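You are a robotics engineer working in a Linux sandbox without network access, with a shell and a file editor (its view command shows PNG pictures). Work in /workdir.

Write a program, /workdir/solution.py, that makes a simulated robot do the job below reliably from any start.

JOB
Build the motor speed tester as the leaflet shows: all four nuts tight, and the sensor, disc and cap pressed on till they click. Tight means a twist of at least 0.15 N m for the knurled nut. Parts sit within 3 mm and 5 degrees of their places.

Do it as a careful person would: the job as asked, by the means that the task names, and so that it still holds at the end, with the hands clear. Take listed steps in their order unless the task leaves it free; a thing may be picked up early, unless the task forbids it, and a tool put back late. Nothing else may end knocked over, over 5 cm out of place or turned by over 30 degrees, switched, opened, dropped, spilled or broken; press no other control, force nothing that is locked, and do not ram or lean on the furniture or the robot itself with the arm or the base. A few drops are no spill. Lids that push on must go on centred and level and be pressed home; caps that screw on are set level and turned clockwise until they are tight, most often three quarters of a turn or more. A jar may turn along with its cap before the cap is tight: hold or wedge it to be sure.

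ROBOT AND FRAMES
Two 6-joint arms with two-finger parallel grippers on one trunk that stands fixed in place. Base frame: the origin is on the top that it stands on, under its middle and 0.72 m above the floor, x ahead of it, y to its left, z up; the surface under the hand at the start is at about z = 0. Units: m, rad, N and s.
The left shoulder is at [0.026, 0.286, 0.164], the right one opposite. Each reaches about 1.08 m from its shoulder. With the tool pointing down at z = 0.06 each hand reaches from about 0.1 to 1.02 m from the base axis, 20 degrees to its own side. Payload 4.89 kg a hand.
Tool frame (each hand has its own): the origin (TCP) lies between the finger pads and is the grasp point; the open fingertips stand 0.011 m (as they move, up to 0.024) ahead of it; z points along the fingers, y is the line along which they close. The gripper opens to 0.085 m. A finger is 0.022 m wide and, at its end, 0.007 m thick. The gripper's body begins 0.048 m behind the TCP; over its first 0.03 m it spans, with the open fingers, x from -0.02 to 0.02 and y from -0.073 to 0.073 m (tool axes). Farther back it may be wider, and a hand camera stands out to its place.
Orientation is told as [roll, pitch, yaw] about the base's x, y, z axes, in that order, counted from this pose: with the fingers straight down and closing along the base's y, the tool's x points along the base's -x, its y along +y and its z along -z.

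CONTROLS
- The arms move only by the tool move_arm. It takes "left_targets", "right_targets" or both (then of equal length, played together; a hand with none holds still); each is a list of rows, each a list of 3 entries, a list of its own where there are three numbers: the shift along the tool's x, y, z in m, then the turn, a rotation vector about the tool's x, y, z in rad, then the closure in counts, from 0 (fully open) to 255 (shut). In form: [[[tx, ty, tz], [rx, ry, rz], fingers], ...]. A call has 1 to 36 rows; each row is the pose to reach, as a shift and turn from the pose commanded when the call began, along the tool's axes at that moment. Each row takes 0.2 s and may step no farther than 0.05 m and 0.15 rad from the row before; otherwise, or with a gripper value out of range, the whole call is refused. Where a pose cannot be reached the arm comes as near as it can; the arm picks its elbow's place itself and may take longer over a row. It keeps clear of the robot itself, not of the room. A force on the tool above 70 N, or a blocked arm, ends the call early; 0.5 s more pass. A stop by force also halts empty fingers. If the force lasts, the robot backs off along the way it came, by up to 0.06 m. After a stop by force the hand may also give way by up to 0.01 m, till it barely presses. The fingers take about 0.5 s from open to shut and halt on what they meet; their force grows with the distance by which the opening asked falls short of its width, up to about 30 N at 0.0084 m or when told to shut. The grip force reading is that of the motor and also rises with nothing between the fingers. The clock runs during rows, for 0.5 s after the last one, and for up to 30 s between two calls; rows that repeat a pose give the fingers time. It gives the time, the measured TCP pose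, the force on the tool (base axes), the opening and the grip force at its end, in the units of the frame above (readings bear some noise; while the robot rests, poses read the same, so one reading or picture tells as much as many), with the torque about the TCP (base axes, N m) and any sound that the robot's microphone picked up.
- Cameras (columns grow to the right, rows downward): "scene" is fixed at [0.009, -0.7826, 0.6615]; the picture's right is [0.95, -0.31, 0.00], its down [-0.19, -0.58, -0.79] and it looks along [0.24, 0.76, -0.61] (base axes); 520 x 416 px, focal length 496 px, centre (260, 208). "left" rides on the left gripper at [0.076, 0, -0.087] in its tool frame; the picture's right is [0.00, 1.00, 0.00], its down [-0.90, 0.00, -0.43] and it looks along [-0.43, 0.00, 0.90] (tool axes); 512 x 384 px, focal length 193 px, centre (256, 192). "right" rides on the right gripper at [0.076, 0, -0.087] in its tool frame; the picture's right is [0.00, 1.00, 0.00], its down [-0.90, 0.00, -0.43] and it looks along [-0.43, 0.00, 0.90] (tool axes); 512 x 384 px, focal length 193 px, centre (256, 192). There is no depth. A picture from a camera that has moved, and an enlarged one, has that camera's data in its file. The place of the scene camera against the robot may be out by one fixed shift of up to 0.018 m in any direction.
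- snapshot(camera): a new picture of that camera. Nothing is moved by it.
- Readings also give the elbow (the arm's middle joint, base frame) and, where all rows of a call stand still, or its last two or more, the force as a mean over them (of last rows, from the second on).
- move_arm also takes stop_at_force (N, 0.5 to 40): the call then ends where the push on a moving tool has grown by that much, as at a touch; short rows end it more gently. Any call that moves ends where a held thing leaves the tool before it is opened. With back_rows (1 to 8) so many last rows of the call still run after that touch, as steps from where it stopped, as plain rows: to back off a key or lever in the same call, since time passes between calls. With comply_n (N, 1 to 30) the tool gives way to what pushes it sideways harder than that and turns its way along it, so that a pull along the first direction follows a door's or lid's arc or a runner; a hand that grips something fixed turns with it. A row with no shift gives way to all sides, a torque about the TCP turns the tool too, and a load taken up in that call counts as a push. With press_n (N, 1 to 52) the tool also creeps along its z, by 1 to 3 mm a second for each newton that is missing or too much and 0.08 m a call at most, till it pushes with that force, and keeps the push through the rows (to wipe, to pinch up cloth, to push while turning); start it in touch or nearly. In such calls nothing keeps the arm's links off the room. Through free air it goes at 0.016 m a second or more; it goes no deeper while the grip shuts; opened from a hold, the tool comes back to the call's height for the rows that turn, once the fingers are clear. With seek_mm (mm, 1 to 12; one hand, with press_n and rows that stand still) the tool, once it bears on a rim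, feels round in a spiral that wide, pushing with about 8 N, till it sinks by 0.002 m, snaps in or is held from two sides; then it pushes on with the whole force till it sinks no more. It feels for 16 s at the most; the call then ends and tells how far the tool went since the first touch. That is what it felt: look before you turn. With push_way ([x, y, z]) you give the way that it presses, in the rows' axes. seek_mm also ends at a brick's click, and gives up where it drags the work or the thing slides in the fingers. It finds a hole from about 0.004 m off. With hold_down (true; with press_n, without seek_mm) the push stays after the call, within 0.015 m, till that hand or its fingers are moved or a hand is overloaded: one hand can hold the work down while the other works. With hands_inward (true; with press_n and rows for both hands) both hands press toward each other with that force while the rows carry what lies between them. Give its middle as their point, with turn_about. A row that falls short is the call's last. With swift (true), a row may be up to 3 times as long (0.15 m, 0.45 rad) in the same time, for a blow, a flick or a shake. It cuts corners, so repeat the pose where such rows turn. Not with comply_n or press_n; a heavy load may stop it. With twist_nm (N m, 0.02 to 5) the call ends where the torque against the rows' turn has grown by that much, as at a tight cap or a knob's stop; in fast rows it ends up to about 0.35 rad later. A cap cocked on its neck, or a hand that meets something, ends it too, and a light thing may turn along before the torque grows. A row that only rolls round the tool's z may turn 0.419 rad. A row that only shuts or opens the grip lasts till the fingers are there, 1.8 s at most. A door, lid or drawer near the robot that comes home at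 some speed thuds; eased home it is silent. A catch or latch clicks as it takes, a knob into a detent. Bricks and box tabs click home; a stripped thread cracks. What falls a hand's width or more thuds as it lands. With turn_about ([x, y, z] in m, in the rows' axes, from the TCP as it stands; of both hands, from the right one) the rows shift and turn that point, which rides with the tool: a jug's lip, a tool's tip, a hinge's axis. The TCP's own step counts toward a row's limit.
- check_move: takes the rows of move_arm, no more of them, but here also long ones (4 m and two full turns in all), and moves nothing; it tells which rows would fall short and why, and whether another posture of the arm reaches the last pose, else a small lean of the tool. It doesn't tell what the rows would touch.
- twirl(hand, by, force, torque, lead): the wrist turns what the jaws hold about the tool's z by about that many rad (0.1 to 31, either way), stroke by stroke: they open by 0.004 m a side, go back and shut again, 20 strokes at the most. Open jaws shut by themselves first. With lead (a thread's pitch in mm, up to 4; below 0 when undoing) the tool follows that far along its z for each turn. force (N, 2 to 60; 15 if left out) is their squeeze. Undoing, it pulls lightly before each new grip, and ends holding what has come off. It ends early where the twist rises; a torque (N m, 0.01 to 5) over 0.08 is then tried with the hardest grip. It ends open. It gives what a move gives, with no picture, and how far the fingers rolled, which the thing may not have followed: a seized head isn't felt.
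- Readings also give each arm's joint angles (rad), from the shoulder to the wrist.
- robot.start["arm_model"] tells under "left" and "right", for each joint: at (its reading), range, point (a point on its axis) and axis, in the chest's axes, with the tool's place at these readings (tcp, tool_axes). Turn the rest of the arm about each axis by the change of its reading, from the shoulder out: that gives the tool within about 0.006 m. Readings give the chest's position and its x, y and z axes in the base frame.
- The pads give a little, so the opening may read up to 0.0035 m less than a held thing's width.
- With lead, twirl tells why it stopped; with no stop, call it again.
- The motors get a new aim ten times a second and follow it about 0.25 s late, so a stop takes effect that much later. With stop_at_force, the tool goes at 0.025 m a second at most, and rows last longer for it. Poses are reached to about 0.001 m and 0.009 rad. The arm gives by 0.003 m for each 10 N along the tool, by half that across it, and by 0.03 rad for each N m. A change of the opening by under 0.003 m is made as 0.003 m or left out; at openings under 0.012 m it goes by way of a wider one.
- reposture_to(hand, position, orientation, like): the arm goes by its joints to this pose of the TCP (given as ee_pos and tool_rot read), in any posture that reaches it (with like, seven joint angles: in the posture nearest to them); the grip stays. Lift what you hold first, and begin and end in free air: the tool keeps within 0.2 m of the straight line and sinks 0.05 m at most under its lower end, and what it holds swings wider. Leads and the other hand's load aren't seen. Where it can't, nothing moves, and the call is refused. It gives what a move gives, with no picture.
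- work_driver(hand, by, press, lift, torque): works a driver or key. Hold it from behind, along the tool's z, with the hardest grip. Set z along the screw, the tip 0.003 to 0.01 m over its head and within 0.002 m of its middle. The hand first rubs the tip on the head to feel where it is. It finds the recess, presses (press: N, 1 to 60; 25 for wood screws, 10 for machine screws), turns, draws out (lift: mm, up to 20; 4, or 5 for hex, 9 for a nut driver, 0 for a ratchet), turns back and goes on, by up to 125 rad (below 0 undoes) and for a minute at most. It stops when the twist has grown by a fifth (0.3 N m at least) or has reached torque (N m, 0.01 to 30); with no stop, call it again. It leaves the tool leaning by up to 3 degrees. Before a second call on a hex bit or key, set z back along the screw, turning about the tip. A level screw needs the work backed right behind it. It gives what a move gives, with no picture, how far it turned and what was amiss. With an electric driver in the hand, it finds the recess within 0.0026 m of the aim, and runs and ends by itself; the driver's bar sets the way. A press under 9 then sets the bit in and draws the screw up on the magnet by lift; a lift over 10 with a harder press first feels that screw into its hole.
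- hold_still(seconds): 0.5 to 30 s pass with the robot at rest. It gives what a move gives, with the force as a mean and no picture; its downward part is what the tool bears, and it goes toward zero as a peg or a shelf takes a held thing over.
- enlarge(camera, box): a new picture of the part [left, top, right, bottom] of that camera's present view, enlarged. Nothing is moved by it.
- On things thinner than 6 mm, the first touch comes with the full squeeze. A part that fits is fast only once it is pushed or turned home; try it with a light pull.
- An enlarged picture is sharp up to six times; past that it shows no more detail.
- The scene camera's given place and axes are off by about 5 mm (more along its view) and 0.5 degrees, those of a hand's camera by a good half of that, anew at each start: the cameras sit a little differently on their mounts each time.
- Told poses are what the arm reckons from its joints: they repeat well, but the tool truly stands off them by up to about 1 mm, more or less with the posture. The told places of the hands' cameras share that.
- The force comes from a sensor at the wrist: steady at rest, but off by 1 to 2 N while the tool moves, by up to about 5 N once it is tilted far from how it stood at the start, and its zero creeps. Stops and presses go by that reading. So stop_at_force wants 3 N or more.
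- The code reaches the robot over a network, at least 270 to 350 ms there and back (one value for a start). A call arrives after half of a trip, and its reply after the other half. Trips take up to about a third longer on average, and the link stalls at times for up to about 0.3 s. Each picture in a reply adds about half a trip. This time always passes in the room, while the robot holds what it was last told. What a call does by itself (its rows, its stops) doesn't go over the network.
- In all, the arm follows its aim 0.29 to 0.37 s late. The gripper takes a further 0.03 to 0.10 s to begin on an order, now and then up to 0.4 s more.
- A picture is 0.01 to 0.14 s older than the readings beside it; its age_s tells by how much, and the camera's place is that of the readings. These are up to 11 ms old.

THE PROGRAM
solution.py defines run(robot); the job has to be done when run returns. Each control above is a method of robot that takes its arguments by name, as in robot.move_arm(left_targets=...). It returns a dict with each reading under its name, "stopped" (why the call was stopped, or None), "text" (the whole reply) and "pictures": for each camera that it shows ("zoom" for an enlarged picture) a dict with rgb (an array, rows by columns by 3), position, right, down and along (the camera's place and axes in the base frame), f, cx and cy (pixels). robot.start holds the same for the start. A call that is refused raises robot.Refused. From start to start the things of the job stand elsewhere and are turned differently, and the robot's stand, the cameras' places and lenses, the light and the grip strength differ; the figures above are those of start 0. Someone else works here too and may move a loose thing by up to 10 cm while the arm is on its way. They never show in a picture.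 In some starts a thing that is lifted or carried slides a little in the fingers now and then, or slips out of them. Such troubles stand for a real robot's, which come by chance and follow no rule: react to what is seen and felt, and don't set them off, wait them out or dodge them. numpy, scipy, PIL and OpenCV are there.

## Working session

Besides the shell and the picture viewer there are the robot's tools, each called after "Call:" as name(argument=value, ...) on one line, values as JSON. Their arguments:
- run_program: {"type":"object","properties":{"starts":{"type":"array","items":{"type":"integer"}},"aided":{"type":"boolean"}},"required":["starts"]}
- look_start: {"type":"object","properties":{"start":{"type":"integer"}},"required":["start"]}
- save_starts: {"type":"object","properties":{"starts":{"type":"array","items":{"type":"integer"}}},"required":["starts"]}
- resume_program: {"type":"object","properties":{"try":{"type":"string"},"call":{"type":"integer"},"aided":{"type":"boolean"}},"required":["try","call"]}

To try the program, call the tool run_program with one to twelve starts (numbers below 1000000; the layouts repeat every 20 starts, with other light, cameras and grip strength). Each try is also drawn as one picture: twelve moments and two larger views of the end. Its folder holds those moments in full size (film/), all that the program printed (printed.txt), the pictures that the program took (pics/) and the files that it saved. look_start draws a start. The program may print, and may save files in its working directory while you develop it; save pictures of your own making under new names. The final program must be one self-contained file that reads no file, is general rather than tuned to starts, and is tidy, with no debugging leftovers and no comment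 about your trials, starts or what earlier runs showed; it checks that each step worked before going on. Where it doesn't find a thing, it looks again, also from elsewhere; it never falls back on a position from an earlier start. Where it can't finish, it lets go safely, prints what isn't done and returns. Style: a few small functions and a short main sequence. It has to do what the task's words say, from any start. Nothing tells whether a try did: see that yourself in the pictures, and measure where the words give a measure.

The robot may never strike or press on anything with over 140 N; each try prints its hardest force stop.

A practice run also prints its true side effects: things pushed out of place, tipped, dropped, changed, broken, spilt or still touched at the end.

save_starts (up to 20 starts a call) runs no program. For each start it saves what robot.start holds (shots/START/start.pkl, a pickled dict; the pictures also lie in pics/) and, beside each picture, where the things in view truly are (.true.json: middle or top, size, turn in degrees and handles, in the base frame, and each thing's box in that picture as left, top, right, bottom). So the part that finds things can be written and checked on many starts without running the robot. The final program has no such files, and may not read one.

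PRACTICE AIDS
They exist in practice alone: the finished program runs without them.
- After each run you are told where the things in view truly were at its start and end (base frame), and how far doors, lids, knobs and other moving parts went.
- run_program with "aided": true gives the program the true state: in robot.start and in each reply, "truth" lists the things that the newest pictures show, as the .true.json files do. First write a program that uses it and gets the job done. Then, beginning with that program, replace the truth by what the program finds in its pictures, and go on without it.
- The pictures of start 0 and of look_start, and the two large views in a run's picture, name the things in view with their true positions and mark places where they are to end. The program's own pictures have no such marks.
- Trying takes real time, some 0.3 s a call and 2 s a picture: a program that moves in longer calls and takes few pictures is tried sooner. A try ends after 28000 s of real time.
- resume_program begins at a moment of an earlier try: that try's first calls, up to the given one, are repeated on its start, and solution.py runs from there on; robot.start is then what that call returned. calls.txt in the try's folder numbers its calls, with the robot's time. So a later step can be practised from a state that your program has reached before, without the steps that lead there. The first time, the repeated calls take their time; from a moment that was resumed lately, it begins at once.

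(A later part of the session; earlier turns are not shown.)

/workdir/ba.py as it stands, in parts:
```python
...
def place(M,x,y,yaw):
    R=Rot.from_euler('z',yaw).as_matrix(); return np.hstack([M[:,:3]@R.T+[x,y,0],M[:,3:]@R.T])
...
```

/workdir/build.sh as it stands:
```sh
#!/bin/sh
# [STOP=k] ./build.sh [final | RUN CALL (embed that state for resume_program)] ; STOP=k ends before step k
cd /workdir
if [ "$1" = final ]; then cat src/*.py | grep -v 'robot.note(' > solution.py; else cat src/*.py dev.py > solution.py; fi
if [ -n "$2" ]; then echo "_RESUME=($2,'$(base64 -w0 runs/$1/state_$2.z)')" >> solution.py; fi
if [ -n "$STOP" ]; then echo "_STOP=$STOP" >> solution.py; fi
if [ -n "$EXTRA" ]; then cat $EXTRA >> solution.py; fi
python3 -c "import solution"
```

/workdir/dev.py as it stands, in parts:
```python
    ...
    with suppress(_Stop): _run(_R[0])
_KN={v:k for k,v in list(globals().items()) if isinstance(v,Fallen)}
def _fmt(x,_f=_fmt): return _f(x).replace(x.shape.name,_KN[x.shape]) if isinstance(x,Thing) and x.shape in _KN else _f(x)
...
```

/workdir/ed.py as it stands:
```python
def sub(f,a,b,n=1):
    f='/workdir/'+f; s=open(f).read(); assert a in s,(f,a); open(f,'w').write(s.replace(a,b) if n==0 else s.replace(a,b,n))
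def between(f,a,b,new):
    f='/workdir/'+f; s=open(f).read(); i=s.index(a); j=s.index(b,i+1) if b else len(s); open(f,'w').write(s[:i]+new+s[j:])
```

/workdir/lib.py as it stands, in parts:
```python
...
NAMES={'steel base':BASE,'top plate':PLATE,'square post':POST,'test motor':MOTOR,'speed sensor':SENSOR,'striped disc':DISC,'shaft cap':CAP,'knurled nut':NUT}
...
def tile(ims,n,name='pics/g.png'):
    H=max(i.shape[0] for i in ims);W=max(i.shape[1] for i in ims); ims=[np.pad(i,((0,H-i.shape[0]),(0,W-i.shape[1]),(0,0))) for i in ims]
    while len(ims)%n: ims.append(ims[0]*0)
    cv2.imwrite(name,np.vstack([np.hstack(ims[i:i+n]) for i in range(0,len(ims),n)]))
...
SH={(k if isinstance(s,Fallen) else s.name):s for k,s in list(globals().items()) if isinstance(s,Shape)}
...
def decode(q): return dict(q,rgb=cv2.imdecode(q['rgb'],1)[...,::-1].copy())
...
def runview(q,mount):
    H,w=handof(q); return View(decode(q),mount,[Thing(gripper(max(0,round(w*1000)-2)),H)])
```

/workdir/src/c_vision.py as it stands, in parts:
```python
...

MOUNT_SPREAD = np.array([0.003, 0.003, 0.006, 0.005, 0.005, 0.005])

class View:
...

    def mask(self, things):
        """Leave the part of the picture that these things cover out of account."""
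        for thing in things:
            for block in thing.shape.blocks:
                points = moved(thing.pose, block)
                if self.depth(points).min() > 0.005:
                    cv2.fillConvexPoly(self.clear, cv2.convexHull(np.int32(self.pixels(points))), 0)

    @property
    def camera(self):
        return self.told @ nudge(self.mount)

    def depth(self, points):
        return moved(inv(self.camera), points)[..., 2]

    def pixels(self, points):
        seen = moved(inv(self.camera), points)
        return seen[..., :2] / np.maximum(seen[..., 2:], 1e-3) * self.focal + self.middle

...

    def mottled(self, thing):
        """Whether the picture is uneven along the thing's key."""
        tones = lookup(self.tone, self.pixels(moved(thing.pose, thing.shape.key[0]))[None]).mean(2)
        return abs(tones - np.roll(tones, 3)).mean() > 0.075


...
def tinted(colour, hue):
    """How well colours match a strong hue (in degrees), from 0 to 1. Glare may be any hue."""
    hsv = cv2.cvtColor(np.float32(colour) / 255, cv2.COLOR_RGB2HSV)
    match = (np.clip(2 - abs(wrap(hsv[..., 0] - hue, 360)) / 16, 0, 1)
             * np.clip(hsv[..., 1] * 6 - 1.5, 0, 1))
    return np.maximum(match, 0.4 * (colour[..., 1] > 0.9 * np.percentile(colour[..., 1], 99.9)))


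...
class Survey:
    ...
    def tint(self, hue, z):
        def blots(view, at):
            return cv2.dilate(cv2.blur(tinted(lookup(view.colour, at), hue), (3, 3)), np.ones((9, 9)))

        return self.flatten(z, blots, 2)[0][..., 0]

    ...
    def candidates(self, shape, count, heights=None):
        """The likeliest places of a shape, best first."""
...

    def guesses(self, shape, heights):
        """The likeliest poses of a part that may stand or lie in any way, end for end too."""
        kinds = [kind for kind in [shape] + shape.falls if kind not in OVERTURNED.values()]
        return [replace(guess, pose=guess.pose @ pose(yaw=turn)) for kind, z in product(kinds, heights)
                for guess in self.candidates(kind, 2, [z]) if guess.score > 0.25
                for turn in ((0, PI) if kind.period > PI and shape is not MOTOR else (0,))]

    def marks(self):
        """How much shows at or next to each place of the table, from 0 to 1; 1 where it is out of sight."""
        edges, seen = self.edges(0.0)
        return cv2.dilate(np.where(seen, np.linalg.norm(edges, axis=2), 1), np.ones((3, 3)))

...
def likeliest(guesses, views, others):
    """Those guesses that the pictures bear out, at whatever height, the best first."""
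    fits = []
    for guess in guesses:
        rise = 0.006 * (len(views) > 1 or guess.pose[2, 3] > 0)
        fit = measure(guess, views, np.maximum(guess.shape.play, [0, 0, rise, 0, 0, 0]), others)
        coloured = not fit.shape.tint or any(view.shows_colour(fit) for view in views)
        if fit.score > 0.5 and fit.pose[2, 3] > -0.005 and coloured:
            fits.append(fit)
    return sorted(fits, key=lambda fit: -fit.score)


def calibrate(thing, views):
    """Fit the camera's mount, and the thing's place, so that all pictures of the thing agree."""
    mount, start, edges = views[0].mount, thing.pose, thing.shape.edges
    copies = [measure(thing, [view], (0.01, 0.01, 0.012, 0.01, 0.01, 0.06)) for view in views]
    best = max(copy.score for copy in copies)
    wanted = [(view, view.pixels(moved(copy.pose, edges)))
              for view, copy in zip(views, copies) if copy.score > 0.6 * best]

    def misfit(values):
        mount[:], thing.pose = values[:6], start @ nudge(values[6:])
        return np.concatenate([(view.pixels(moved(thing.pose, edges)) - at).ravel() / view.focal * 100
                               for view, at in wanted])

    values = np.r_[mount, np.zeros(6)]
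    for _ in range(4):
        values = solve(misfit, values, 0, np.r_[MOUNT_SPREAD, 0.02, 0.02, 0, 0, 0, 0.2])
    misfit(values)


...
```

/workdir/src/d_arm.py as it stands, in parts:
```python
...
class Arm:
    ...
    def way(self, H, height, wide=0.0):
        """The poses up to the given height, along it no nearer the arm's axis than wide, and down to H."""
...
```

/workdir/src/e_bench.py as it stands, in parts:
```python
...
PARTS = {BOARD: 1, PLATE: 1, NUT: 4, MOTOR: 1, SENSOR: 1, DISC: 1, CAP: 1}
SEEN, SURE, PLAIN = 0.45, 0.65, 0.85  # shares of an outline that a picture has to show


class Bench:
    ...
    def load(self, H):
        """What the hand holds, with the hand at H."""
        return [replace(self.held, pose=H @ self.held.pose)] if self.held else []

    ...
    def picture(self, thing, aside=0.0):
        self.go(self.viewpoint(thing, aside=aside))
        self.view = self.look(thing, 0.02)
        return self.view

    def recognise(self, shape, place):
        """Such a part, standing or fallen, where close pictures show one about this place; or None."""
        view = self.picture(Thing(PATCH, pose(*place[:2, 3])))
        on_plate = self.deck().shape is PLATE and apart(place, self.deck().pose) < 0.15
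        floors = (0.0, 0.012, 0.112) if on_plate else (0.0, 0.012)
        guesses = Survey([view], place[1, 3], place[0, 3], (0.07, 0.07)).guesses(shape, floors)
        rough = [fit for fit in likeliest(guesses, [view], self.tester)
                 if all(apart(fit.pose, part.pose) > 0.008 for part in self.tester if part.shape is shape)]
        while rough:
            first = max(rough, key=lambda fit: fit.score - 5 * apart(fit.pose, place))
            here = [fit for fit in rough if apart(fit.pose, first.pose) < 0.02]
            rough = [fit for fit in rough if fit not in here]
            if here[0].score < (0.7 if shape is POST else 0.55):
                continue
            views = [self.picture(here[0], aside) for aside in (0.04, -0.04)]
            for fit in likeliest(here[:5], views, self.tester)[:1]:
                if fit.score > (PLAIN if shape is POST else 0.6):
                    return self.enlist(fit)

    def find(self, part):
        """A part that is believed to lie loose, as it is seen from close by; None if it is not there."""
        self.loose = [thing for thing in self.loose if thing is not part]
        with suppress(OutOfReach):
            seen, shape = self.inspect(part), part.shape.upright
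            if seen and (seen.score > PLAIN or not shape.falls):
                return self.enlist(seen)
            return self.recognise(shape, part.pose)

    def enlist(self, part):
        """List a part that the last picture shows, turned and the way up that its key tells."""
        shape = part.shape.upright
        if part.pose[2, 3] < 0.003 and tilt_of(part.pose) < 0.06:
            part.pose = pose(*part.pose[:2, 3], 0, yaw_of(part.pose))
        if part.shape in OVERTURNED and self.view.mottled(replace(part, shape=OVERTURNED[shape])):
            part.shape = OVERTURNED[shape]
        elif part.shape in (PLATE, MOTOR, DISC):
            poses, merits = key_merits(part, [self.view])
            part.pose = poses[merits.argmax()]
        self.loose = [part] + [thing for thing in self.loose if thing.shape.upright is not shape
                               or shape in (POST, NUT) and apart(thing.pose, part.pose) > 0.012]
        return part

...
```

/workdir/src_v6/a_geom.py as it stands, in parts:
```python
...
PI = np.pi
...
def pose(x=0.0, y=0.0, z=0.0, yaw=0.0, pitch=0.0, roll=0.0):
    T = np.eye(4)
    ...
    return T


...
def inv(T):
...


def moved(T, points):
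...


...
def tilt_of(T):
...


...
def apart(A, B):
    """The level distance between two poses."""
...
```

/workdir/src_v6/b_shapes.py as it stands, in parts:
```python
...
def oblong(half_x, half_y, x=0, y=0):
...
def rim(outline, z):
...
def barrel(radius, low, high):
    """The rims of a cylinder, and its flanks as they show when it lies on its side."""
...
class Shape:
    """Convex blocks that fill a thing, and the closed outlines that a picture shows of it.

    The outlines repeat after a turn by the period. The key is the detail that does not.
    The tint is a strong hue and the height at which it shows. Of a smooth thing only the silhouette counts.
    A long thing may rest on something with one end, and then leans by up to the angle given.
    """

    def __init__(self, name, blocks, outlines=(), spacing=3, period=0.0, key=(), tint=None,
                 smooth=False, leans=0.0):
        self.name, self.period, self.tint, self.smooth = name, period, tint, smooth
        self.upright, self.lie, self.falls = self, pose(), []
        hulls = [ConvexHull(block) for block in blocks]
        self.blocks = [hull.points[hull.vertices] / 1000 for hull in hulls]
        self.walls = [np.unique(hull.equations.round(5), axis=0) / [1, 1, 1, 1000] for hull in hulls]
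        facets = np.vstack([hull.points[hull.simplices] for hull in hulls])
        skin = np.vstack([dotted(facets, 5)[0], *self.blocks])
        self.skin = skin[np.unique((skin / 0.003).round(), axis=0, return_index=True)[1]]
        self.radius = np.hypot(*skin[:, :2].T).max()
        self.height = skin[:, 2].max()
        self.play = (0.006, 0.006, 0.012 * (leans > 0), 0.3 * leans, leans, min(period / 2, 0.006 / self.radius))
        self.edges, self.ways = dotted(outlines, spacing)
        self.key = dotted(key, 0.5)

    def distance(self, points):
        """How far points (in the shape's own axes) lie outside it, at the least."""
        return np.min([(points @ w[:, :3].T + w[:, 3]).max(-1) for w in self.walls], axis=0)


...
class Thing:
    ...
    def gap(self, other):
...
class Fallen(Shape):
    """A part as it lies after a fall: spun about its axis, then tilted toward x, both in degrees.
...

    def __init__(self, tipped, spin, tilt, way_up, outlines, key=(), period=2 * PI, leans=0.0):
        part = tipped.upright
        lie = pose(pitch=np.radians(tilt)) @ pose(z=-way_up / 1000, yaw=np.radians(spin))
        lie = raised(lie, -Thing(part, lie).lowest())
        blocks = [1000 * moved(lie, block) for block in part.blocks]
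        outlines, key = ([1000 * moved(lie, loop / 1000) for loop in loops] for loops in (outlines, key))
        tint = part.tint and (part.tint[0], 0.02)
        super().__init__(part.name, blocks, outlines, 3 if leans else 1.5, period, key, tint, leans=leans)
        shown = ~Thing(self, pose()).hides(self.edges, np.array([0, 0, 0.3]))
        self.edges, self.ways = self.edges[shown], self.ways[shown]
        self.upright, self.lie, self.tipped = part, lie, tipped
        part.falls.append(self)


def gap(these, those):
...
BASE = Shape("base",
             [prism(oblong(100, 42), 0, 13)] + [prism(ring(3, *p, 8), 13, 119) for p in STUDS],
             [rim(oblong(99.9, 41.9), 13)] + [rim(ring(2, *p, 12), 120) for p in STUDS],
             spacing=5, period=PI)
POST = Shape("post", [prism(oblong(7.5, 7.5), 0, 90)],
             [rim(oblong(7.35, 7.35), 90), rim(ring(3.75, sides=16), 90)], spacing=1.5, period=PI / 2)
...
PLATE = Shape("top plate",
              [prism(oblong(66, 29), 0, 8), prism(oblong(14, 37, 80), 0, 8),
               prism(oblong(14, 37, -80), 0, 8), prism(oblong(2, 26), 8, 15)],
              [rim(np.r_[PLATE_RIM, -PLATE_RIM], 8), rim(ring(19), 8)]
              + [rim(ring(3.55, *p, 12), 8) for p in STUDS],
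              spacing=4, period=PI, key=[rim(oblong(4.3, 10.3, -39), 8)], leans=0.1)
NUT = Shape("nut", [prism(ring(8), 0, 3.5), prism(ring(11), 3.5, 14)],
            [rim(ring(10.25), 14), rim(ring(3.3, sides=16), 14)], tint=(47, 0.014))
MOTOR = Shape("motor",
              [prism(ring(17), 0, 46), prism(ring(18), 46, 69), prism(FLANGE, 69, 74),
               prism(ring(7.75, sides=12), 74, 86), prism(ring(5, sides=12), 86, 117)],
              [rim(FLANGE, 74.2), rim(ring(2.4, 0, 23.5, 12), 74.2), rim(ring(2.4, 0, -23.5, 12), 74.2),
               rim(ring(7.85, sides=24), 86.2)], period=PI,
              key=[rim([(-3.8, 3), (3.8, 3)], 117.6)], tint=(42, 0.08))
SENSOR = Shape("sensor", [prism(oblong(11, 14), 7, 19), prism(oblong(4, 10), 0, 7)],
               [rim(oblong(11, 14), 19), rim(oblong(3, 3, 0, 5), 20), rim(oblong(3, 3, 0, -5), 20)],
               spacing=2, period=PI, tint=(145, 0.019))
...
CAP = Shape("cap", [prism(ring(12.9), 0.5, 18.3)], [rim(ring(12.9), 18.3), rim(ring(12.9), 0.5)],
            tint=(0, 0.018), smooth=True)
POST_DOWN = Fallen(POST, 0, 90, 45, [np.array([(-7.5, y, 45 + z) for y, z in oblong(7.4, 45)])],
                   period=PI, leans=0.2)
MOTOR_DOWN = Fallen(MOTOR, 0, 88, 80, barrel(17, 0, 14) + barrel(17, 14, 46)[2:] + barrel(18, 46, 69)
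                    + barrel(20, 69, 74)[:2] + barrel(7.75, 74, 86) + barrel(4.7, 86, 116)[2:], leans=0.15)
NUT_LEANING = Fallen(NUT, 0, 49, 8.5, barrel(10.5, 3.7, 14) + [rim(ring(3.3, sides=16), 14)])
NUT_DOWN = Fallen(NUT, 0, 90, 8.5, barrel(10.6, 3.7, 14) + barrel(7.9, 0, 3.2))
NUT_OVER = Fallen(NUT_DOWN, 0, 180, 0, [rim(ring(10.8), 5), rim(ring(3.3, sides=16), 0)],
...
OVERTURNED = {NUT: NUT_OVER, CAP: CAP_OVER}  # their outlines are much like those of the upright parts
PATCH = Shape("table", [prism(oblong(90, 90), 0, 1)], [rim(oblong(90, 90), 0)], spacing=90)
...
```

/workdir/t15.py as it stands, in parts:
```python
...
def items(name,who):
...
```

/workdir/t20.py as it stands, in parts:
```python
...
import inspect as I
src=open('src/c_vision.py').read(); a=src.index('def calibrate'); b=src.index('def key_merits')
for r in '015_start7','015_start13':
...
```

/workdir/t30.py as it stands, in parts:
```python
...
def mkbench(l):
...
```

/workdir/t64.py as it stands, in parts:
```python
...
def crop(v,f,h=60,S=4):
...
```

```bash
cd /workdir && python3 - <<'E'
from ed import *
f='src/b_shapes.py'
sub(f,'''    A long thing may rest on something with one end, and then leans by up to the angle given.''','''    A long thing may rest on something with one end, and then rolls and leans by up to the angles given.''')
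sub(f,'smooth=False, leans=0.0):','smooth=False, leans=(0, 0)):')
sub(f,'self.play = (0.006, 0.006, 0.012 * (leans > 0), 0.3 * leans, leans, min(period / 2, 0.006 / self.radius))','self.play = (0.006, 0.006, 0.012 * any(leans), *leans, min(period / 2, 0.006 / self.radius))')
sub(f,'period=2 * PI, leans=0.0):','period=2 * PI, leans=(0, 0)):')
sub(f,'3 if leans else 1.5','3 if any(leans) else 1.5')
sub(f,'key=[rim(oblong(4.3, 10.3, -39), 8)], leans=0.1)','key=[rim(oblong(4.3, 10.3, -39), 8)], leans=(0.03, 0.1))')
sub(f,'period=PI, leans=0.2)','period=PI, leans=(0.06, 0.2))')
between(f,'MOTOR_DOWN = ','NUT_LEANING','''MOTOR_DOWN = Fallen(MOTOR, 0, 88, 80, barrel(17, 0, 16) + barrel(17, 16, 46)[2:] + barrel(17.8, 46, 69)
                    + barrel(20, 69, 74)[:2] + barrel(7.75, 74, 86) + barrel(5, 86, 116.5)[1:], leans=(0, 0.15))
''')
sub(f,'barrel(10.6, 3.7, 14) + barrel(7.9, 0, 3.2))','barrel(10.8, 3.7, 14) + barrel(7.9, 0, 3.2))')
sub(f,'self.upright, self.lie, self.falls = self, pose(), []','self.upright, self.lie, self.kinds = self, pose(), [self]')
sub(f,'part.falls.append(self)','part.kinds.append(self)')
f='src/c_vision.py'
between(f,'    def guesses(self','    def marks','''    def guesses(self, shape, heights):
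        """The likeliest poses of a part that may stand or lie in any way."""
        return [guess for kind, z in product(shape.kinds, heights)
                for guess in self.candidates(kind, 2, [z]) if guess.score > 0.25]

''')
sub(f,'''def calibrate(thing''','''def variants(part):
    """A small part in all the ways in which it might stand or lie at its place."""
    return [Thing(kind, part.pose @ pose(yaw=turn)) for kind in part.shape.upright.kinds
            for turn in np.arange(0, kind.period + 0.01, 0.5)]


def calibrate(thing''')
sub(f,'fit.score > 0.5 and','fit.score > SEEN and')
sub(f,'''MOUNT_SPREAD =''','''SEEN, SURE, PLAIN = 0.45, 0.65, 0.85  # shares of an outline that a picture has to show
MOUNT_SPREAD =''')
f='src/e_bench.py'
sub(f,'''SEEN, SURE, PLAIN = 0.45, 0.65, 0.85  # shares of an outline that a picture has to show
''','''CONVINCING = {POST: (0.7, PLAIN), MOTOR: (SEEN, SEEN)}  # in one picture and in two close ones
''')
between(f,'        rough = [fit for fit in likeliest(guesses','    def find(self','''        least, enough = CONVINCING.get(shape, (0.5, 0.6))
        rough = [fit for fit in self.possible(likeliest(guesses, [view], self.tester)) if fit.score > least]
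        while rough:
            first = max(rough, key=lambda fit: fit.score - 5 * apart(fit.pose, place))
            here = [fit for fit in rough if apart(fit.pose, first.pose) < 0.02]
            rough = [fit for fit in rough if fit not in here]
            views = [self.picture(here[0], aside) for aside in (0.04, -0.04)]
            guesses = variants(here[0]) if shape.height < 0.03 > shape.radius else here[:5]
            for fit in self.possible(likeliest(guesses, views, self.tester))[:1]:
                if fit.score > enough:
                    return self.enlist(fit)

    def possible(self, fits):
        """Those fits that do not reach into the tester."""
        return [fit for fit in fits if gap([fit], self.tester) > -0.004]

''')
sub(f,'not shape.falls','len(shape.kinds) == 1')
between(f,'        if part.shape in OVERTURNED and','        elif part.shape in (PLATE','''        if shape in OVERTURNED and part.shape in (shape, OVERTURNED[shape]):
            over = replace(part, shape=OVERTURNED[shape])
            part.shape = over.shape if self.view.mottled(over) else shape
''')
E
cat > t67.py <<'E'
# replay recognise on the dataset: t67.py shape [part k/n]
from t30 import *
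KN={v:k for k,v in SH.items()}
D=pickle.load(open('rec.pkl','rb')); name=sys.argv[1]; B={}; seen=set()
class More(Exception): pass
_l=likeliest
import lib
def tester_of(T):
    out=[]; base=next((t for t in T if t['name']=='steel base'),None)
    for t in T:
        if t['name'] in NAMES and 'foot_top_z' in t and t['tilt']<3:
            th=Thing(NAMES[t['name']],pose(*t['centre'][:2],t['foot_top_z'][0],np.radians(t['yaw'])))
            if t is base: out.insert(0,th)
            elif t['foot_top_z'][0]>.1 or (t['name']=='square post' and abs(t['foot_top_z'][0]-.014)<.002): out.append(th)
    return out if base else [Thing(BASE,pose(5,5))]+out
for i,d in enumerate(D):
    if d['shape']!=name or (len(sys.argv)>2 and i%2!=int(sys.argv[2])): continue
    T=[t for t in d['T'] if t['centre'][2]<.1]
    key=(d['run'],tuple((d['place']/.02).round()),tuple(tuple(t['centre']) for t in T),len(d['pics'])>1)
    if key in seen: continue
    seen.add(key)
    if not B: B[0]=mkbench(0)
    b=B[0]; b.tester=tester_of(d['pics'][0]['truth']); b.loose=[]; vs=[runview(q,d['mount']) for q in d['pics']]; first=[]
    def pic(thing,aside=0):
        if thing.shape is not PATCH: first.append(thing)
        if not vs: raise More
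        b.view=vs.pop(0); return b.view
    b.picture=pic; t0=time.time()
    try: r=b.recognise(SH[name],pose(*d['place'])); res=r and (KN[r.shape],round(float(r.score),2),(r.pose[:3,3]*1000).round().tolist(),round(np.degrees(tilt_of(r.pose))))
    except More: res='MORE',KN[first[-1].shape],round(float(first[-1].score),2),(first[-1].pose[:3,3]*1000).round().tolist()
    if res or T: print(i,d['run'][-3:],len(d['pics']),[(t['centre'],t['tilt']) for t in T][:2],res,round(time.time()-t0),flush=True)
E
(python3 t67.py motor > /tmp/m.txt; python3 t67.py sensor >/tmp/s.txt;  python3 t67.py cap >/tmp/c.txt) & python3 t67.py nut > /tmp/n.txt; wait; cat /tmp/n.txt /tmp/m.txt /tmp/s.txt /tmp/c.txt | cut -c1-150
```

```text
233 141 3 [([0.255, 0.656, 0.007], 0)] ('nut', 0.99, [255.0, 656.0, 0.0], 0) 6
234 141 3 [] ('nut', 0.98, [435.0, 565.0, 0.0], 0) 5
235 141 3 [] ('nut', 1.0, [435.0, 565.0, 0.0], 0) 5
236 141 3 [([0.215, 0.766, 0.007], 0)] ('nut', 0.86, [214.0, 766.0, 0.0], 0) 5
237 141 5 [] ('NUT_DOWN', 0.86, [454.0, 90.0, 0.0], 0) 3
240 141 1 [] ('MORE', 'NUT_DOWN', 0.6, [313.0, 613.0, 16.0]) 0
316 146 3 [([0.321, 0.704, 0.007], 0)] ('nut', 1.0, [321.0, 703.0, 0.0], 0) 5
317 146 3 [([0.311, 0.847, 0.007], 0), ([0.369, 0.838, 0.007], 0)] ('nut', 0.71, [310.0, 846.0, 0.0], 0) 6
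319 146 3 [([0.311, 0.817, 0.007], 0), ([0.369, 0.838, 0.007], 0)] ('nut', 0.92, [311.0, 816.0, 0.0], 0) 5
320 146 3 [([0.369, 0.838, 0.007], 0)] ('nut', 0.84, [369.0, 837.0, 0.0], 0) 5
322 146 3 [] ('nut', 0.67, [368.0, 454.0, 117.0], 0) 3
329 146 3 [] ('nut', 0.78, [321.0, 437.0, 117.0], 0) 4
330 146 1 [([0.295, 0.591, 0.021], 0)] None 0
339 146 1 [([0.295, 0.591, 0.021], 0)] None 0
341 146 1 [] ('MORE', 'nut', 0.75, [321.0, 436.0, 114.0]) 1
349 146 1 [([0.295, 0.591, 0.021], 0)] None 1
430 149 3 [] ('nut', 0.93, [397.0, -199.0, 117.0], 0) 4
431 149 3 [([0.248, -0.266, 0.007], 180)] ('NUT_OVER', 0.75, [249.0, -265.0, 0.0], 0) 5
434 149 3 [([0.476, 0.192, 0.007], 0)] ('nut', 0.96, [477.0, 193.0, 0.0], 0) 5
435 149 3 [([0.248, -0.266, 0.007], 180)] ('NUT_OVER', 0.75, [249.0, -265.0, 0.0], 0) 5
448 149 1 [] ('MORE', 'NUT_OVER', 0.92, [349.0, -213.0, 118.0]) 0
458 149 3 [] ('nut', 0.91, [349.0, -213.0, 117.0], 0) 3
272 141 3 [([0.365, 0.405, 0.02], 88)] ('MOTOR_DOWN', 0.57, [370.0, 425.0, 0.0], 0) 2
273 141 1 [([0.365, 0.405, 0.02], 88)] ('MORE', 'MOTOR_DOWN', 0.66, [369.0, 425.0, 0.0]) 1
281 141 1 [([0.365, 0.405, 0.02], 88)] ('MORE', 'MOTOR_DOWN', 0.57, [369.0, 426.0, 0.0]) 1
358 146 1 [] ('MORE', 'motor', 0.5, [491.0, 416.0, 0.0]) 1
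364 146 3 [] ('MOTOR_DOWN', 0.65, [265.0, 579.0, 112.0], 1) 2
365 146 3 [([0.234, 0.698, 0.02], 88)] ('MOTOR_DOWN', 0.67, [255.0, 696.0, 0.0], 0) 3
368 146 1 [] ('MORE', 'motor', 0.5, [492.0, 416.0, 0.0]) 1
373 146 3 [([0.234, 0.698, 0.02], 88)] ('MOTOR_DOWN', 0.66, [255.0, 696.0, 0.0], 0) 2
494 150 1 [] ('MORE', 'motor', 0.46, [546.0, 379.0, 0.0]) 1
495 150 3 [([0.197, 0.522, 0.02], 88)] ('MOTOR_DOWN', 0.7, [204.0, 503.0, 0.0], 0) 2
496 150 1 [([0.128, 0.817, 0.02], 88)] ('MORE', 'MOTOR_DOWN', 0.67, [149.0, 817.0, -1.0]) 1
508 150 3 [([0.128, 0.817, 0.02], 88)] ('MOTOR_DOWN', 0.69, [150.0, 817.0, 0.0], 0) 2
509 150 3 [([0.128, 0.817, 0.02], 88)] ('MOTOR_DOWN', 0.69, [150.0, 817.0, 0.0], 0) 2
513 150 3 [([0.128, 0.817, 0.02], 88)] ('MOTOR_DOWN', 0.55, [150.0, 818.0, 0.0], 0) 2
514 150 3 [([0.128, 0.818, 0.02], 88)] ('MOTOR_DOWN', 0.71, [149.0, 819.0, 0.0], 0) 2
515 150 3 [([0.128, 0.818, 0.02], 88)] ('MOTOR_DOWN', 0.65, [149.0, 819.0, 0.0], 0) 2
738 154 3 [([0.205, 0.601, 0.02], 88)] ('MOTOR_DOWN', 0.69, [223.0, 591.0, 0.0], 0) 2
740 154 3 [([0.205, 0.601, 0.02], 88)] ('MOTOR_DOWN', 0.68, [223.0, 591.0, 0.0], 0) 2
741 154 3 [([0.272, 0.684, 0.02], 88)] ('MOTOR_DOWN', 0.61, [254.0, 696.0, 0.0], 0) 2
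742 154 3 [([0.254, 0.695, 0.059], 0)] ('motor', 0.99, [254.0, 696.0, 0.0], 0) 1
771 159 3 [([0.411, 0.585, 0.02], 88)] ('MOTOR_DOWN', 0.71, [412.0, 563.0, 0.0], 0) 3
772 159 3 [([0.411, 0.585, 0.02], 88)] ('MOTOR_DOWN', 0.7, [412.0, 563.0, 0.0], 0) 3
773 159 1 [([0.411, 0.585, 0.02], 88)] ('MORE', 'MOTOR_DOWN', 0.76, [412.0, 564.0, -0.0]) 2
783 159 3 [([0.411, 0.585, 0.02], 88)] ('MOTOR_DOWN', 0.71, [412.0, 563.0, 0.0], 0) 3
285 141 3 [([0.318, 0.215, 0.01], 180)] ('SENSOR_OVER', 0.91, [317.0, 215.0, 0.0], 0) 22
374 146 9 [] ('SENSOR_LEANING', 0.68, [339.0, -36.0, 0.0], 0) 62
378 146 3 [([0.114, 0.283, 0.01], 0)] ('sensor', 1.0, [114.0, 284.0, 0.0], 0) 24
379 146 3 [([0.114, 0.283, 0.01], 0)] ('sensor', 0.99, [114.0, 284.0, 0.0], 0) 24
392 146 1 [([0.114, 0.283, 0.01], 0)] None 1
409 146 3 [([0.114, 0.283, 0.01], 0)] ('sensor', 0.97, [114.0, 284.0, 0.0], 0) 24
419 146 3 [([0.114, 0.283, 0.01], 0)] ('sensor', 1.0, [114.0, 284.0, 0.0], 0) 24
469 149 3 [([0.399, -0.237, 0.01], 0)] ('sensor', 0.99, [400.0, -236.0, 0.0], 0) 24
743 154 3 [([0.39, 0.32, 0.01], 0)] ('sensor', 0.83, [389.0, 320.0, 0.0], 0) 25
804 159 3 [([0.178, 0.698, 0.009], 40)] ('SENSOR_LEANING', 0.84, [175.0, 697.0, 0.0], 0) 23
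472 149 3 [([0.335, -0.269, 0.013], 90)] ('CAP_DOWN', 0.67, [336.0, -268.0, 0.0], 0) 6
473 149 3 [([0.403, -0.289, 0.013], 90)] ('CAP_DOWN', 0.7, [404.0, -288.0, 0.0], 0) 6
752 154 3 [([0.377, 0.241, 0.013], 90)] ('CAP_DOWN', 0.73, [377.0, 241.0, 0.0], 0) 6Traceback (most recent call last):
  File "/workdir/t67.py", line 29, in <module>
    try: r=b.recognise(SH[name],pose(*d['place'])); res=r and (KN[r.shape],round(float(r.score),2),(r.pose[:3,3]*1000).round().tolist(),round(np.degrees(tilt_of(r.pose))))
           ~~~~~~~~~~~^^^^^^^^^^^^^^^^^^^^^^^^^^^^
  File "/workdir/src/e_bench.py", line 195, in recognise
    on_plate = self.deck().shape is PLATE and apart(place, self.deck().pose) < 0.15
               ~~~~~~~~~^^
  File "/workdir/src/e_bench.py", line 32, in deck
    return [thing for thing in self.tester if thing.shape in (BASE, PLATE)][-1]
           ~~~~~~~~~~~~~~~~~~~~~~~~~~~~~~~~~~~~~~~~~~~~~~~~~~~~~~~~~~~~~~~~^^^^
IndexError: list index out of range
```

```bash
cd /workdir && python3 - <<'E'
from ed import *
between('src/e_bench.py','    def possible(self','    def find(self','''    def possible(self, fits):
        """Those fits whose middle lies outside the tester."""
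        return [fit for fit in fits if all(
            part.shape.distance(moved(inv(part.pose) @ fit.pose, fit.shape.skin.mean(0))) > 0.002
            for part in self.tester)]

''')
sub('t67.py',"return out if base else [Thing(BASE,pose(5,5))]+out","return [Thing(BASE,pose(5,5))]+out")
from t64 import *
ims=[]
for i in 237,374,330,349,317:
    d=D[i]; ims+=[cv2.resize(decode(q)['rgb'][...,::-1],(320,240)) for q in d['pics'][:5]]
tile(ims,6)
E
```

```text
(no output)
```

View /workdir/pics/g.png

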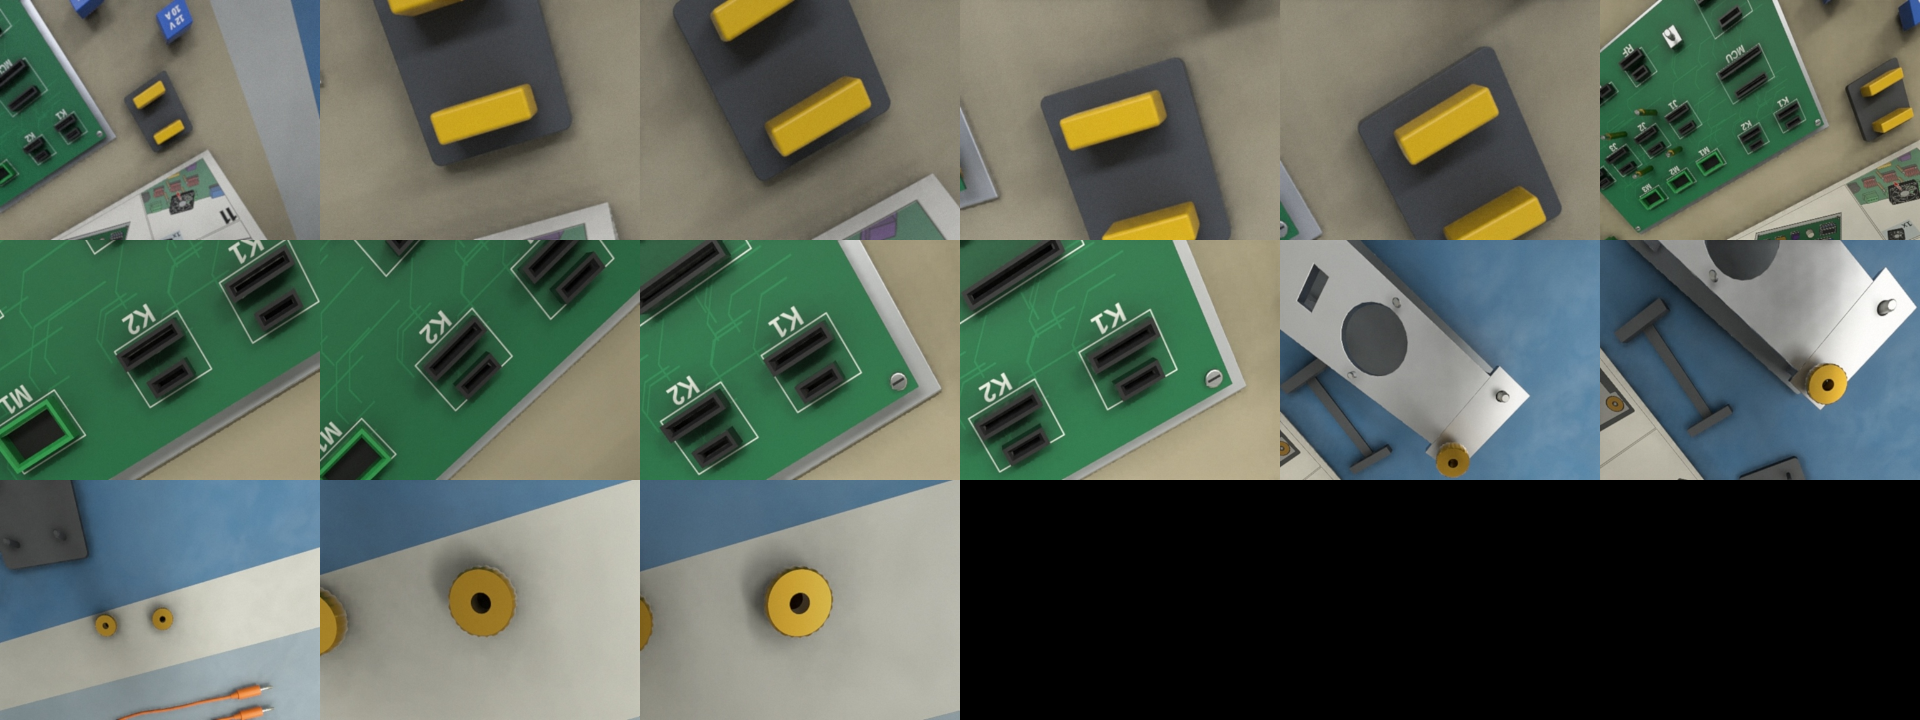

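```bash
cd /workdir && cat > t68.py <<'E'
from t30 import *
KN={v:k for k,v in SH.items()}
D=pickle.load(open('rec.pkl','rb'))
def stands_out(v,thing):
    inside=np.zeros(v.clear.shape,np.uint8)
    for block in thing.shape.blocks: cv2.fillConvexPoly(inside,cv2.convexHull(np.int32(v.pixels(moved(thing.pose,block)))),1)
    out=cv2.distanceTransform(1-inside,cv2.DIST_L2,3)*v.depth(thing.pose[:3,3])/v.focal
    t=tinted(v.colour,thing.shape.tint[0])
    return t[inside>0].mean(),t[(out>.0005)&(out<.004)].mean()
ids=eval(sys.argv[1])
for i in ids:
    d=D[i]; vs=[runview(q,d['mount']) for q in d['pics']]; s=SH[d['shape']]; T=[t for t in d['T'] if t['centre'][2]<.1]
    for k in range(1,min(len(vs),5),2):
        c=vs[k].camera; import itertools
        # point the two views aim at
        A=[(v.camera[:3,3],v.camera[:3,:3]@[(256-v.middle[0])/v.focal,(192-v.middle[1])/v.focal,1]) for v in vs[k:k+2]]
        p=np.mean([o+w*(.01-o[2])/w[2] for o,w in A],0)
        fits=likeliest(variants(Thing(s,pose(*p[:2]))),vs[k:k+2],[]); out=[]; ks=set()
        for f in fits:
            if f.shape in ks: continue
            ks.add(f.shape); out.append(f"{KN[f.shape][-7:]} {f.score:.2f} {np.mean([stands_out(v,f) for v in vs[k:k+2]],0).round(2)}")
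        print(i,[t['tilt'] for t in T],out[:3],flush=True)
E
python3 t68.py "237,233,236,317,431,574,589,590,613,670,717,733,756,757,472,473,752" > /tmp/a.txt & python3 t68.py "374,285,378,469,743,804" > /tmp/b.txt; wait; cat /tmp/a.txt /tmp/b.txt
```

```text
237 [] ['UT_DOWN 0.58 [0.47 0.15]']
237 [] []
233 [0] ['nut 0.98 [0.79 0.  ]', 'UT_OVER 0.68 [0.81 0.  ]']
236 [0] ['nut 0.86 [0.8 0. ]', 'UT_OVER 0.72 [0.82 0.  ]']
317 [0, 0] ['UT_OVER 0.71 [0.91 0.  ]', 'nut 0.70 [0.9 0. ]']
431 [180] ['UT_OVER 0.71 [0.76 0.  ]', 'nut 0.55 [0.75 0.  ]', 'LEANING 0.51 [0.62 0.09]']
574 [90] ['UT_DOWN 0.86 [0.81 0.  ]', 'LEANING 0.61 [0.6  0.01]', 'nut 0.47 [0.62 0.  ]']
589 [180] ['UT_OVER 0.71 [0.82 0.  ]', 'nut 0.56 [0.81 0.  ]', 'LEANING 0.53 [0.61 0.21]']
590 [90] ['UT_DOWN 0.80 [0.8 0. ]', 'LEANING 0.58 [0.6  0.03]', 'UT_OVER 0.50 [0.61 0.03]']
613 [180] ['UT_OVER 0.66 [0.79 0.  ]', 'LEANING 0.53 [0.6  0.18]', 'nut 0.51 [0.78 0.  ]']
670 [90] ['UT_DOWN 0.81 [0.83 0.  ]', 'UT_OVER 0.62 [0.62 0.01]', 'nut 0.56 [0.67 0.  ]']
717 [180] ['UT_OVER 0.90 [0.88 0.  ]', 'nut 0.64 [0.86 0.  ]', 'LEANING 0.56 [0.66 0.22]']
733 [90] ['UT_DOWN 0.87 [0.94 0.  ]', 'LEANING 0.68 [0.68 0.03]', 'UT_OVER 0.56 [0.7  0.02]']
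756 [0] ['nut 0.92 [0.82 0.01]', 'UT_OVER 0.90 [0.84 0.01]', 'LEANING 0.46 [0.64 0.27]']
757 [180] ['UT_OVER 0.72 [0.78 0.  ]', 'nut 0.57 [0.77 0.  ]', 'LEANING 0.51 [0.58 0.2 ]']
472 [90] ['AP_DOWN 0.65 [0.97 0.01]']
473 [90] ['AP_DOWN 0.70 [0.98 0.  ]', 'cap 0.51 [0.87 0.09]']
752 [90] ['AP_DOWN 0.74 [0.99 0.01]', 'cap 0.47 [0.85 0.11]']
374 [] ['_ON_END 0.59 [0.43 0.73]', 'OR_DOWN 0.52 [0.47 0.85]', 'sensor 0.46 [0.6  0.74]']
374 [] ['_ON_END 0.59 [0.48 0.8 ]', 'OR_OVER 0.54 [0.52 0.88]', 'OR_DOWN 0.53 [0.48 0.83]']
285 [180] ['OR_OVER 0.91 [0.63 0.  ]', 'R_STEEP 0.52 [0.6  0.04]', 'LEANING 0.52 [0.6 0. ]']
378 [0] ['sensor 1.00 [0.8 0. ]', 'LEANING 0.55 [0.78 0.  ]', 'OR_DOWN 0.48 [0.79 0.24]']
469 [0] ['sensor 0.99 [0.81 0.  ]', 'OR_OVER 0.55 [0.81 0.  ]', 'OR_DOWN 0.49 [0.55 0.21]']
743 [0] ['sensor 0.82 [0.82 0.  ]', 'OR_OVER 0.50 [0.82 0.  ]', 'OR_DOWN 0.48 [0.56 0.21]']
804 [40] ['LEANING 0.84 [0.84 0.  ]']
```

```bash
cd /workdir && python3 - <<'E'
from ed import *
f='src/c_vision.py'
between(f,'    def mask(self','    @property','''    def silhouette(self, things):
        covered = np.zeros(self.clear.shape, np.uint8)
        for points in [moved(thing.pose, block) for thing in things for block in thing.shape.blocks]:
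            if self.depth(points).min() > 0.005:
                cv2.fillConvexPoly(covered, cv2.convexHull(np.int32(self.pixels(points))), 1)
        return covered

    def mask(self, things):
        """Leave the part of the picture that these things cover out of account."""
        self.clear *= 1 - self.silhouette(things)

''')
sub(f,'''    def mottled(self''','''    def stands_out(self, thing):
        """Whether the thing's tint fills its silhouette, and ends there."""
        inside, tint = self.silhouette([thing]), tinted(self.colour, thing.shape.tint[0])
        border = cv2.dilate(inside, np.ones((31, 31))) - inside
        return cv2.mean(tint, inside)[0] - cv2.mean(tint, border)[0] > 0.45

    def mottled(self''')
f='src/e_bench.py'
between(f,'            guesses = variants','    def possible','''            fits = self.possible(likeliest(variants(here[0]) if shape in SMALL else here[:5], views, self.tester))
            if fits and fits[0].score > enough and (shape not in SMALL or any(v.stands_out(fits[0]) for v in views)):
                return self.enlist(fits[0])

''')
sub(f,'CONVINCING =','SMALL = NUT, SENSOR, CAP\nCONVINCING =')
E
python3 t67.py nut 0 > /tmp/n0.txt & python3 t67.py nut 1 > /tmp/n1.txt; wait; cat /tmp/n0.txt /tmp/n1.txt | sort -n | grep -v "0.007\], 0)\] ('nut'" | cut -c1-150
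```

```text
234 141 3 [] ('nut', 0.98, [435.0, 565.0, 0.0], 0) 5
235 141 3 [] ('nut', 1.0, [435.0, 565.0, 0.0], 0) 5
237 141 5 [] ('NUT_DOWN', 0.86, [454.0, 90.0, 0.0], 0) 3
240 141 1 [] ('MORE', 'NUT_DOWN', 0.6, [313.0, 613.0, 16.0]) 0
330 146 1 [([0.295, 0.591, 0.021], 0)] None 0
339 146 1 [([0.295, 0.591, 0.021], 0)] None 0
349 146 1 [([0.295, 0.591, 0.021], 0)] None 1
353 146 1 [([0.295, 0.591, 0.021], 0)] None 0
431 149 3 [([0.248, -0.266, 0.007], 180)] ('NUT_OVER', 0.75, [249.0, -265.0, 0.0], 0) 5
435 149 3 [([0.248, -0.266, 0.007], 180)] ('NUT_OVER', 0.75, [249.0, -265.0, 0.0], 0) 5
438 149 3 [([0.248, -0.266, 0.007], 180)] ('NUT_OVER', 0.72, [249.0, -265.0, 0.0], 0) 5
440 149 3 [([0.248, -0.266, 0.007], 180)] ('NUT_OVER', 0.72, [249.0, -265.0, 0.0], 0) 5
461 149 1 [([0.248, -0.266, 0.007], 180)] None 0
463 149 1 [([0.248, -0.266, 0.007], 180)] ('MORE', 'NUT_LEANING', 0.56, [291.0, -291.0, 25.0]) 1
474 150 3 [([0.17, 0.515, 0.007], 0)] None 5
574 153 3 [([0.26, -0.088, 0.011], 90)] ('NUT_DOWN', 0.86, [258.0, -89.0, 0.0], 0) 6
578 153 3 [] ('MORE', 'NUT_LEANING', 0.52, [541.0, -262.0, 2.0]) 6
581 153 3 [] ('NUT_DOWN', 0.8, [258.0, -89.0, 0.0], 0) 6
589 153 3 [([0.409, 0.173, 0.007], 180)] ('NUT_OVER', 0.71, [407.0, 172.0, 0.0], 0) 5
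590 153 3 [([0.362, 0.126, 0.011], 90)] ('NUT_DOWN', 0.8, [360.0, 126.0, 0.0], 0) 5
591 153 3 [] ('MORE', 'NUT_LEANING', 0.62, [547.0, -261.0, 0.0]) 5
594 153 3 [([0.362, 0.126, 0.011], 90)] ('NUT_DOWN', 0.83, [360.0, 126.0, 0.0], 0) 5
595 153 3 [([0.26, -0.088, 0.011], 90)] ('NUT_DOWN', 0.82, [258.0, -89.0, 0.0], 0) 6
599 153 3 [] ('MORE', 'nut', 0.54, [543.0, -261.0, 2.0]) 6
605 153 3 [([0.362, 0.126, 0.011], 90)] ('NUT_DOWN', 0.84, [360.0, 126.0, 0.0], 0) 5
607 153 1 [] ('MORE', 'nut', 0.56, [258.0, -89.0, 0.0]) 1
613 153 3 [([0.358, 0.073, 0.007], 180)] ('NUT_OVER', 0.66, [357.0, 73.0, 0.0], 0) 5
618 153 1 [([0.26, -0.088, 0.011], 90)] ('MORE', 'NUT_DOWN', 0.61, [258.0, -89.0, -5.0]) 1
622 153 3 [] ('MORE', 'nut', 0.62, [259.0, -92.0, 8.0]) 2
624 153 3 [([0.358, 0.073, 0.007], 180)] ('NUT_OVER', 0.63, [357.0, 72.0, 0.0], 0) 5
628 153 3 [([0.358, 0.073, 0.007], 180)] ('NUT_OVER', 0.71, [357.0, 73.0, 0.0], 0) 5
633 153 1 [] ('MORE', 'NUT_OVER', 0.67, [478.0, -262.0, 11.0]) 1
647 153 3 [([0.358, 0.073, 0.007], 180)] ('NUT_OVER', 0.69, [357.0, 73.0, 0.0], 0) 5
670 153 3 [([0.314, 0.12, 0.011], 90)] ('NUT_DOWN', 0.83, [314.0, 120.0, 0.0], 0) 5
717 154 3 [([0.214, 0.817, 0.007], 180)] ('NUT_OVER', 0.91, [214.0, 817.0, 0.0], 0) 5
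724 154 3 [([0.214, 0.817, 0.007], 180)] ('NUT_OVER', 0.82, [214.0, 818.0, 0.0], 0) 5
733 154 3 [([0.15, 0.814, 0.011], 90)] ('NUT_DOWN', 0.88, [149.0, 816.0, 0.0], 0) 5
755 157 5 [([0.264, 0.014, 0.007], 180)] ('NUT_OVER', 0.75, [264.0, 15.0, 0.0], 0) 6
757 157 3 [([0.264, 0.014, 0.007], 180)] ('NUT_OVER', 0.75, [264.0, 14.0, 0.0], 0) 5
758 157 3 [] ('NUT_OVER', 0.69, [264.0, 14.0, 0.0], 0) 5
759 157 3 [] ('NUT_OVER', 0.69, [264.0, 15.0, 0.0], 0) 5
762 157 3 [([0.264, 0.014, 0.007], 180)] ('NUT_OVER', 0.6, [264.0, 14.0, 0.0], 0) 5
```

```bash
cd /workdir && cat > t69.py <<'E'
from t64 import *
for i,P in (237,pose(.454,.09)),(474,pose(.1707,.515)):
    d=D[i]; vs=[runview(q,d['mount']) for q in d['pics']]
    for k in range(1,len(vs),2):
        fits=likeliest(variants(Thing(NUT,P)),vs[k:k+2],[])
        for f in fits[:1]:
            o=[]
            for v in vs[k:k+2]:
                inside,tint=v.silhouette([f]),tinted(v.colour,47); border=cv2.dilate(inside,np.ones((31,31)))-inside; o+=[round(cv2.mean(tint,inside)[0],2),round(cv2.mean(tint,border)[0],2)]; ims.append(crop(v,f,110))
            print(i,k,KN[f.shape],f.score,f.pose[:3,3],o)
tile(ims,4)
E
python3 t69.py
```

```text
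237 1 NUT_DOWN 0.8571428571428571 [ 0.4542  0.0901 -0.0026] [0.62, 0.14, 0.97, 0.12]
474 1 nut 0.53125 [0.1709 0.5149 0.0011] [0.0, 0.0, 0.86, 0.0]
```

View /workdir/pics/g.png

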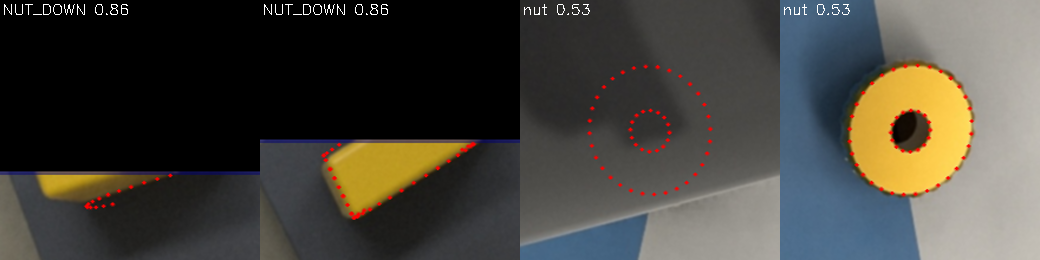

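```bash
cd /workdir && cat x_att.py && sed -i 's/_KN={v:k for k,v in list(globals().items()) if isinstance(v,Fallen)}/_KN={v:k for k,v in list(globals().items()) if isinstance(v,Fallen)}/' dev.py && EXTRA=x_att.py ./build.sh && python3 -m pyflakes src/*.py 2>/dev/null | grep -v "undefined name" | head; cat src/*.py > /tmp/all.py; python3 -m pyflakes /tmp/all.py
```

```text
ATTEMPTS=4
python3.13: No module named pyflakes
```

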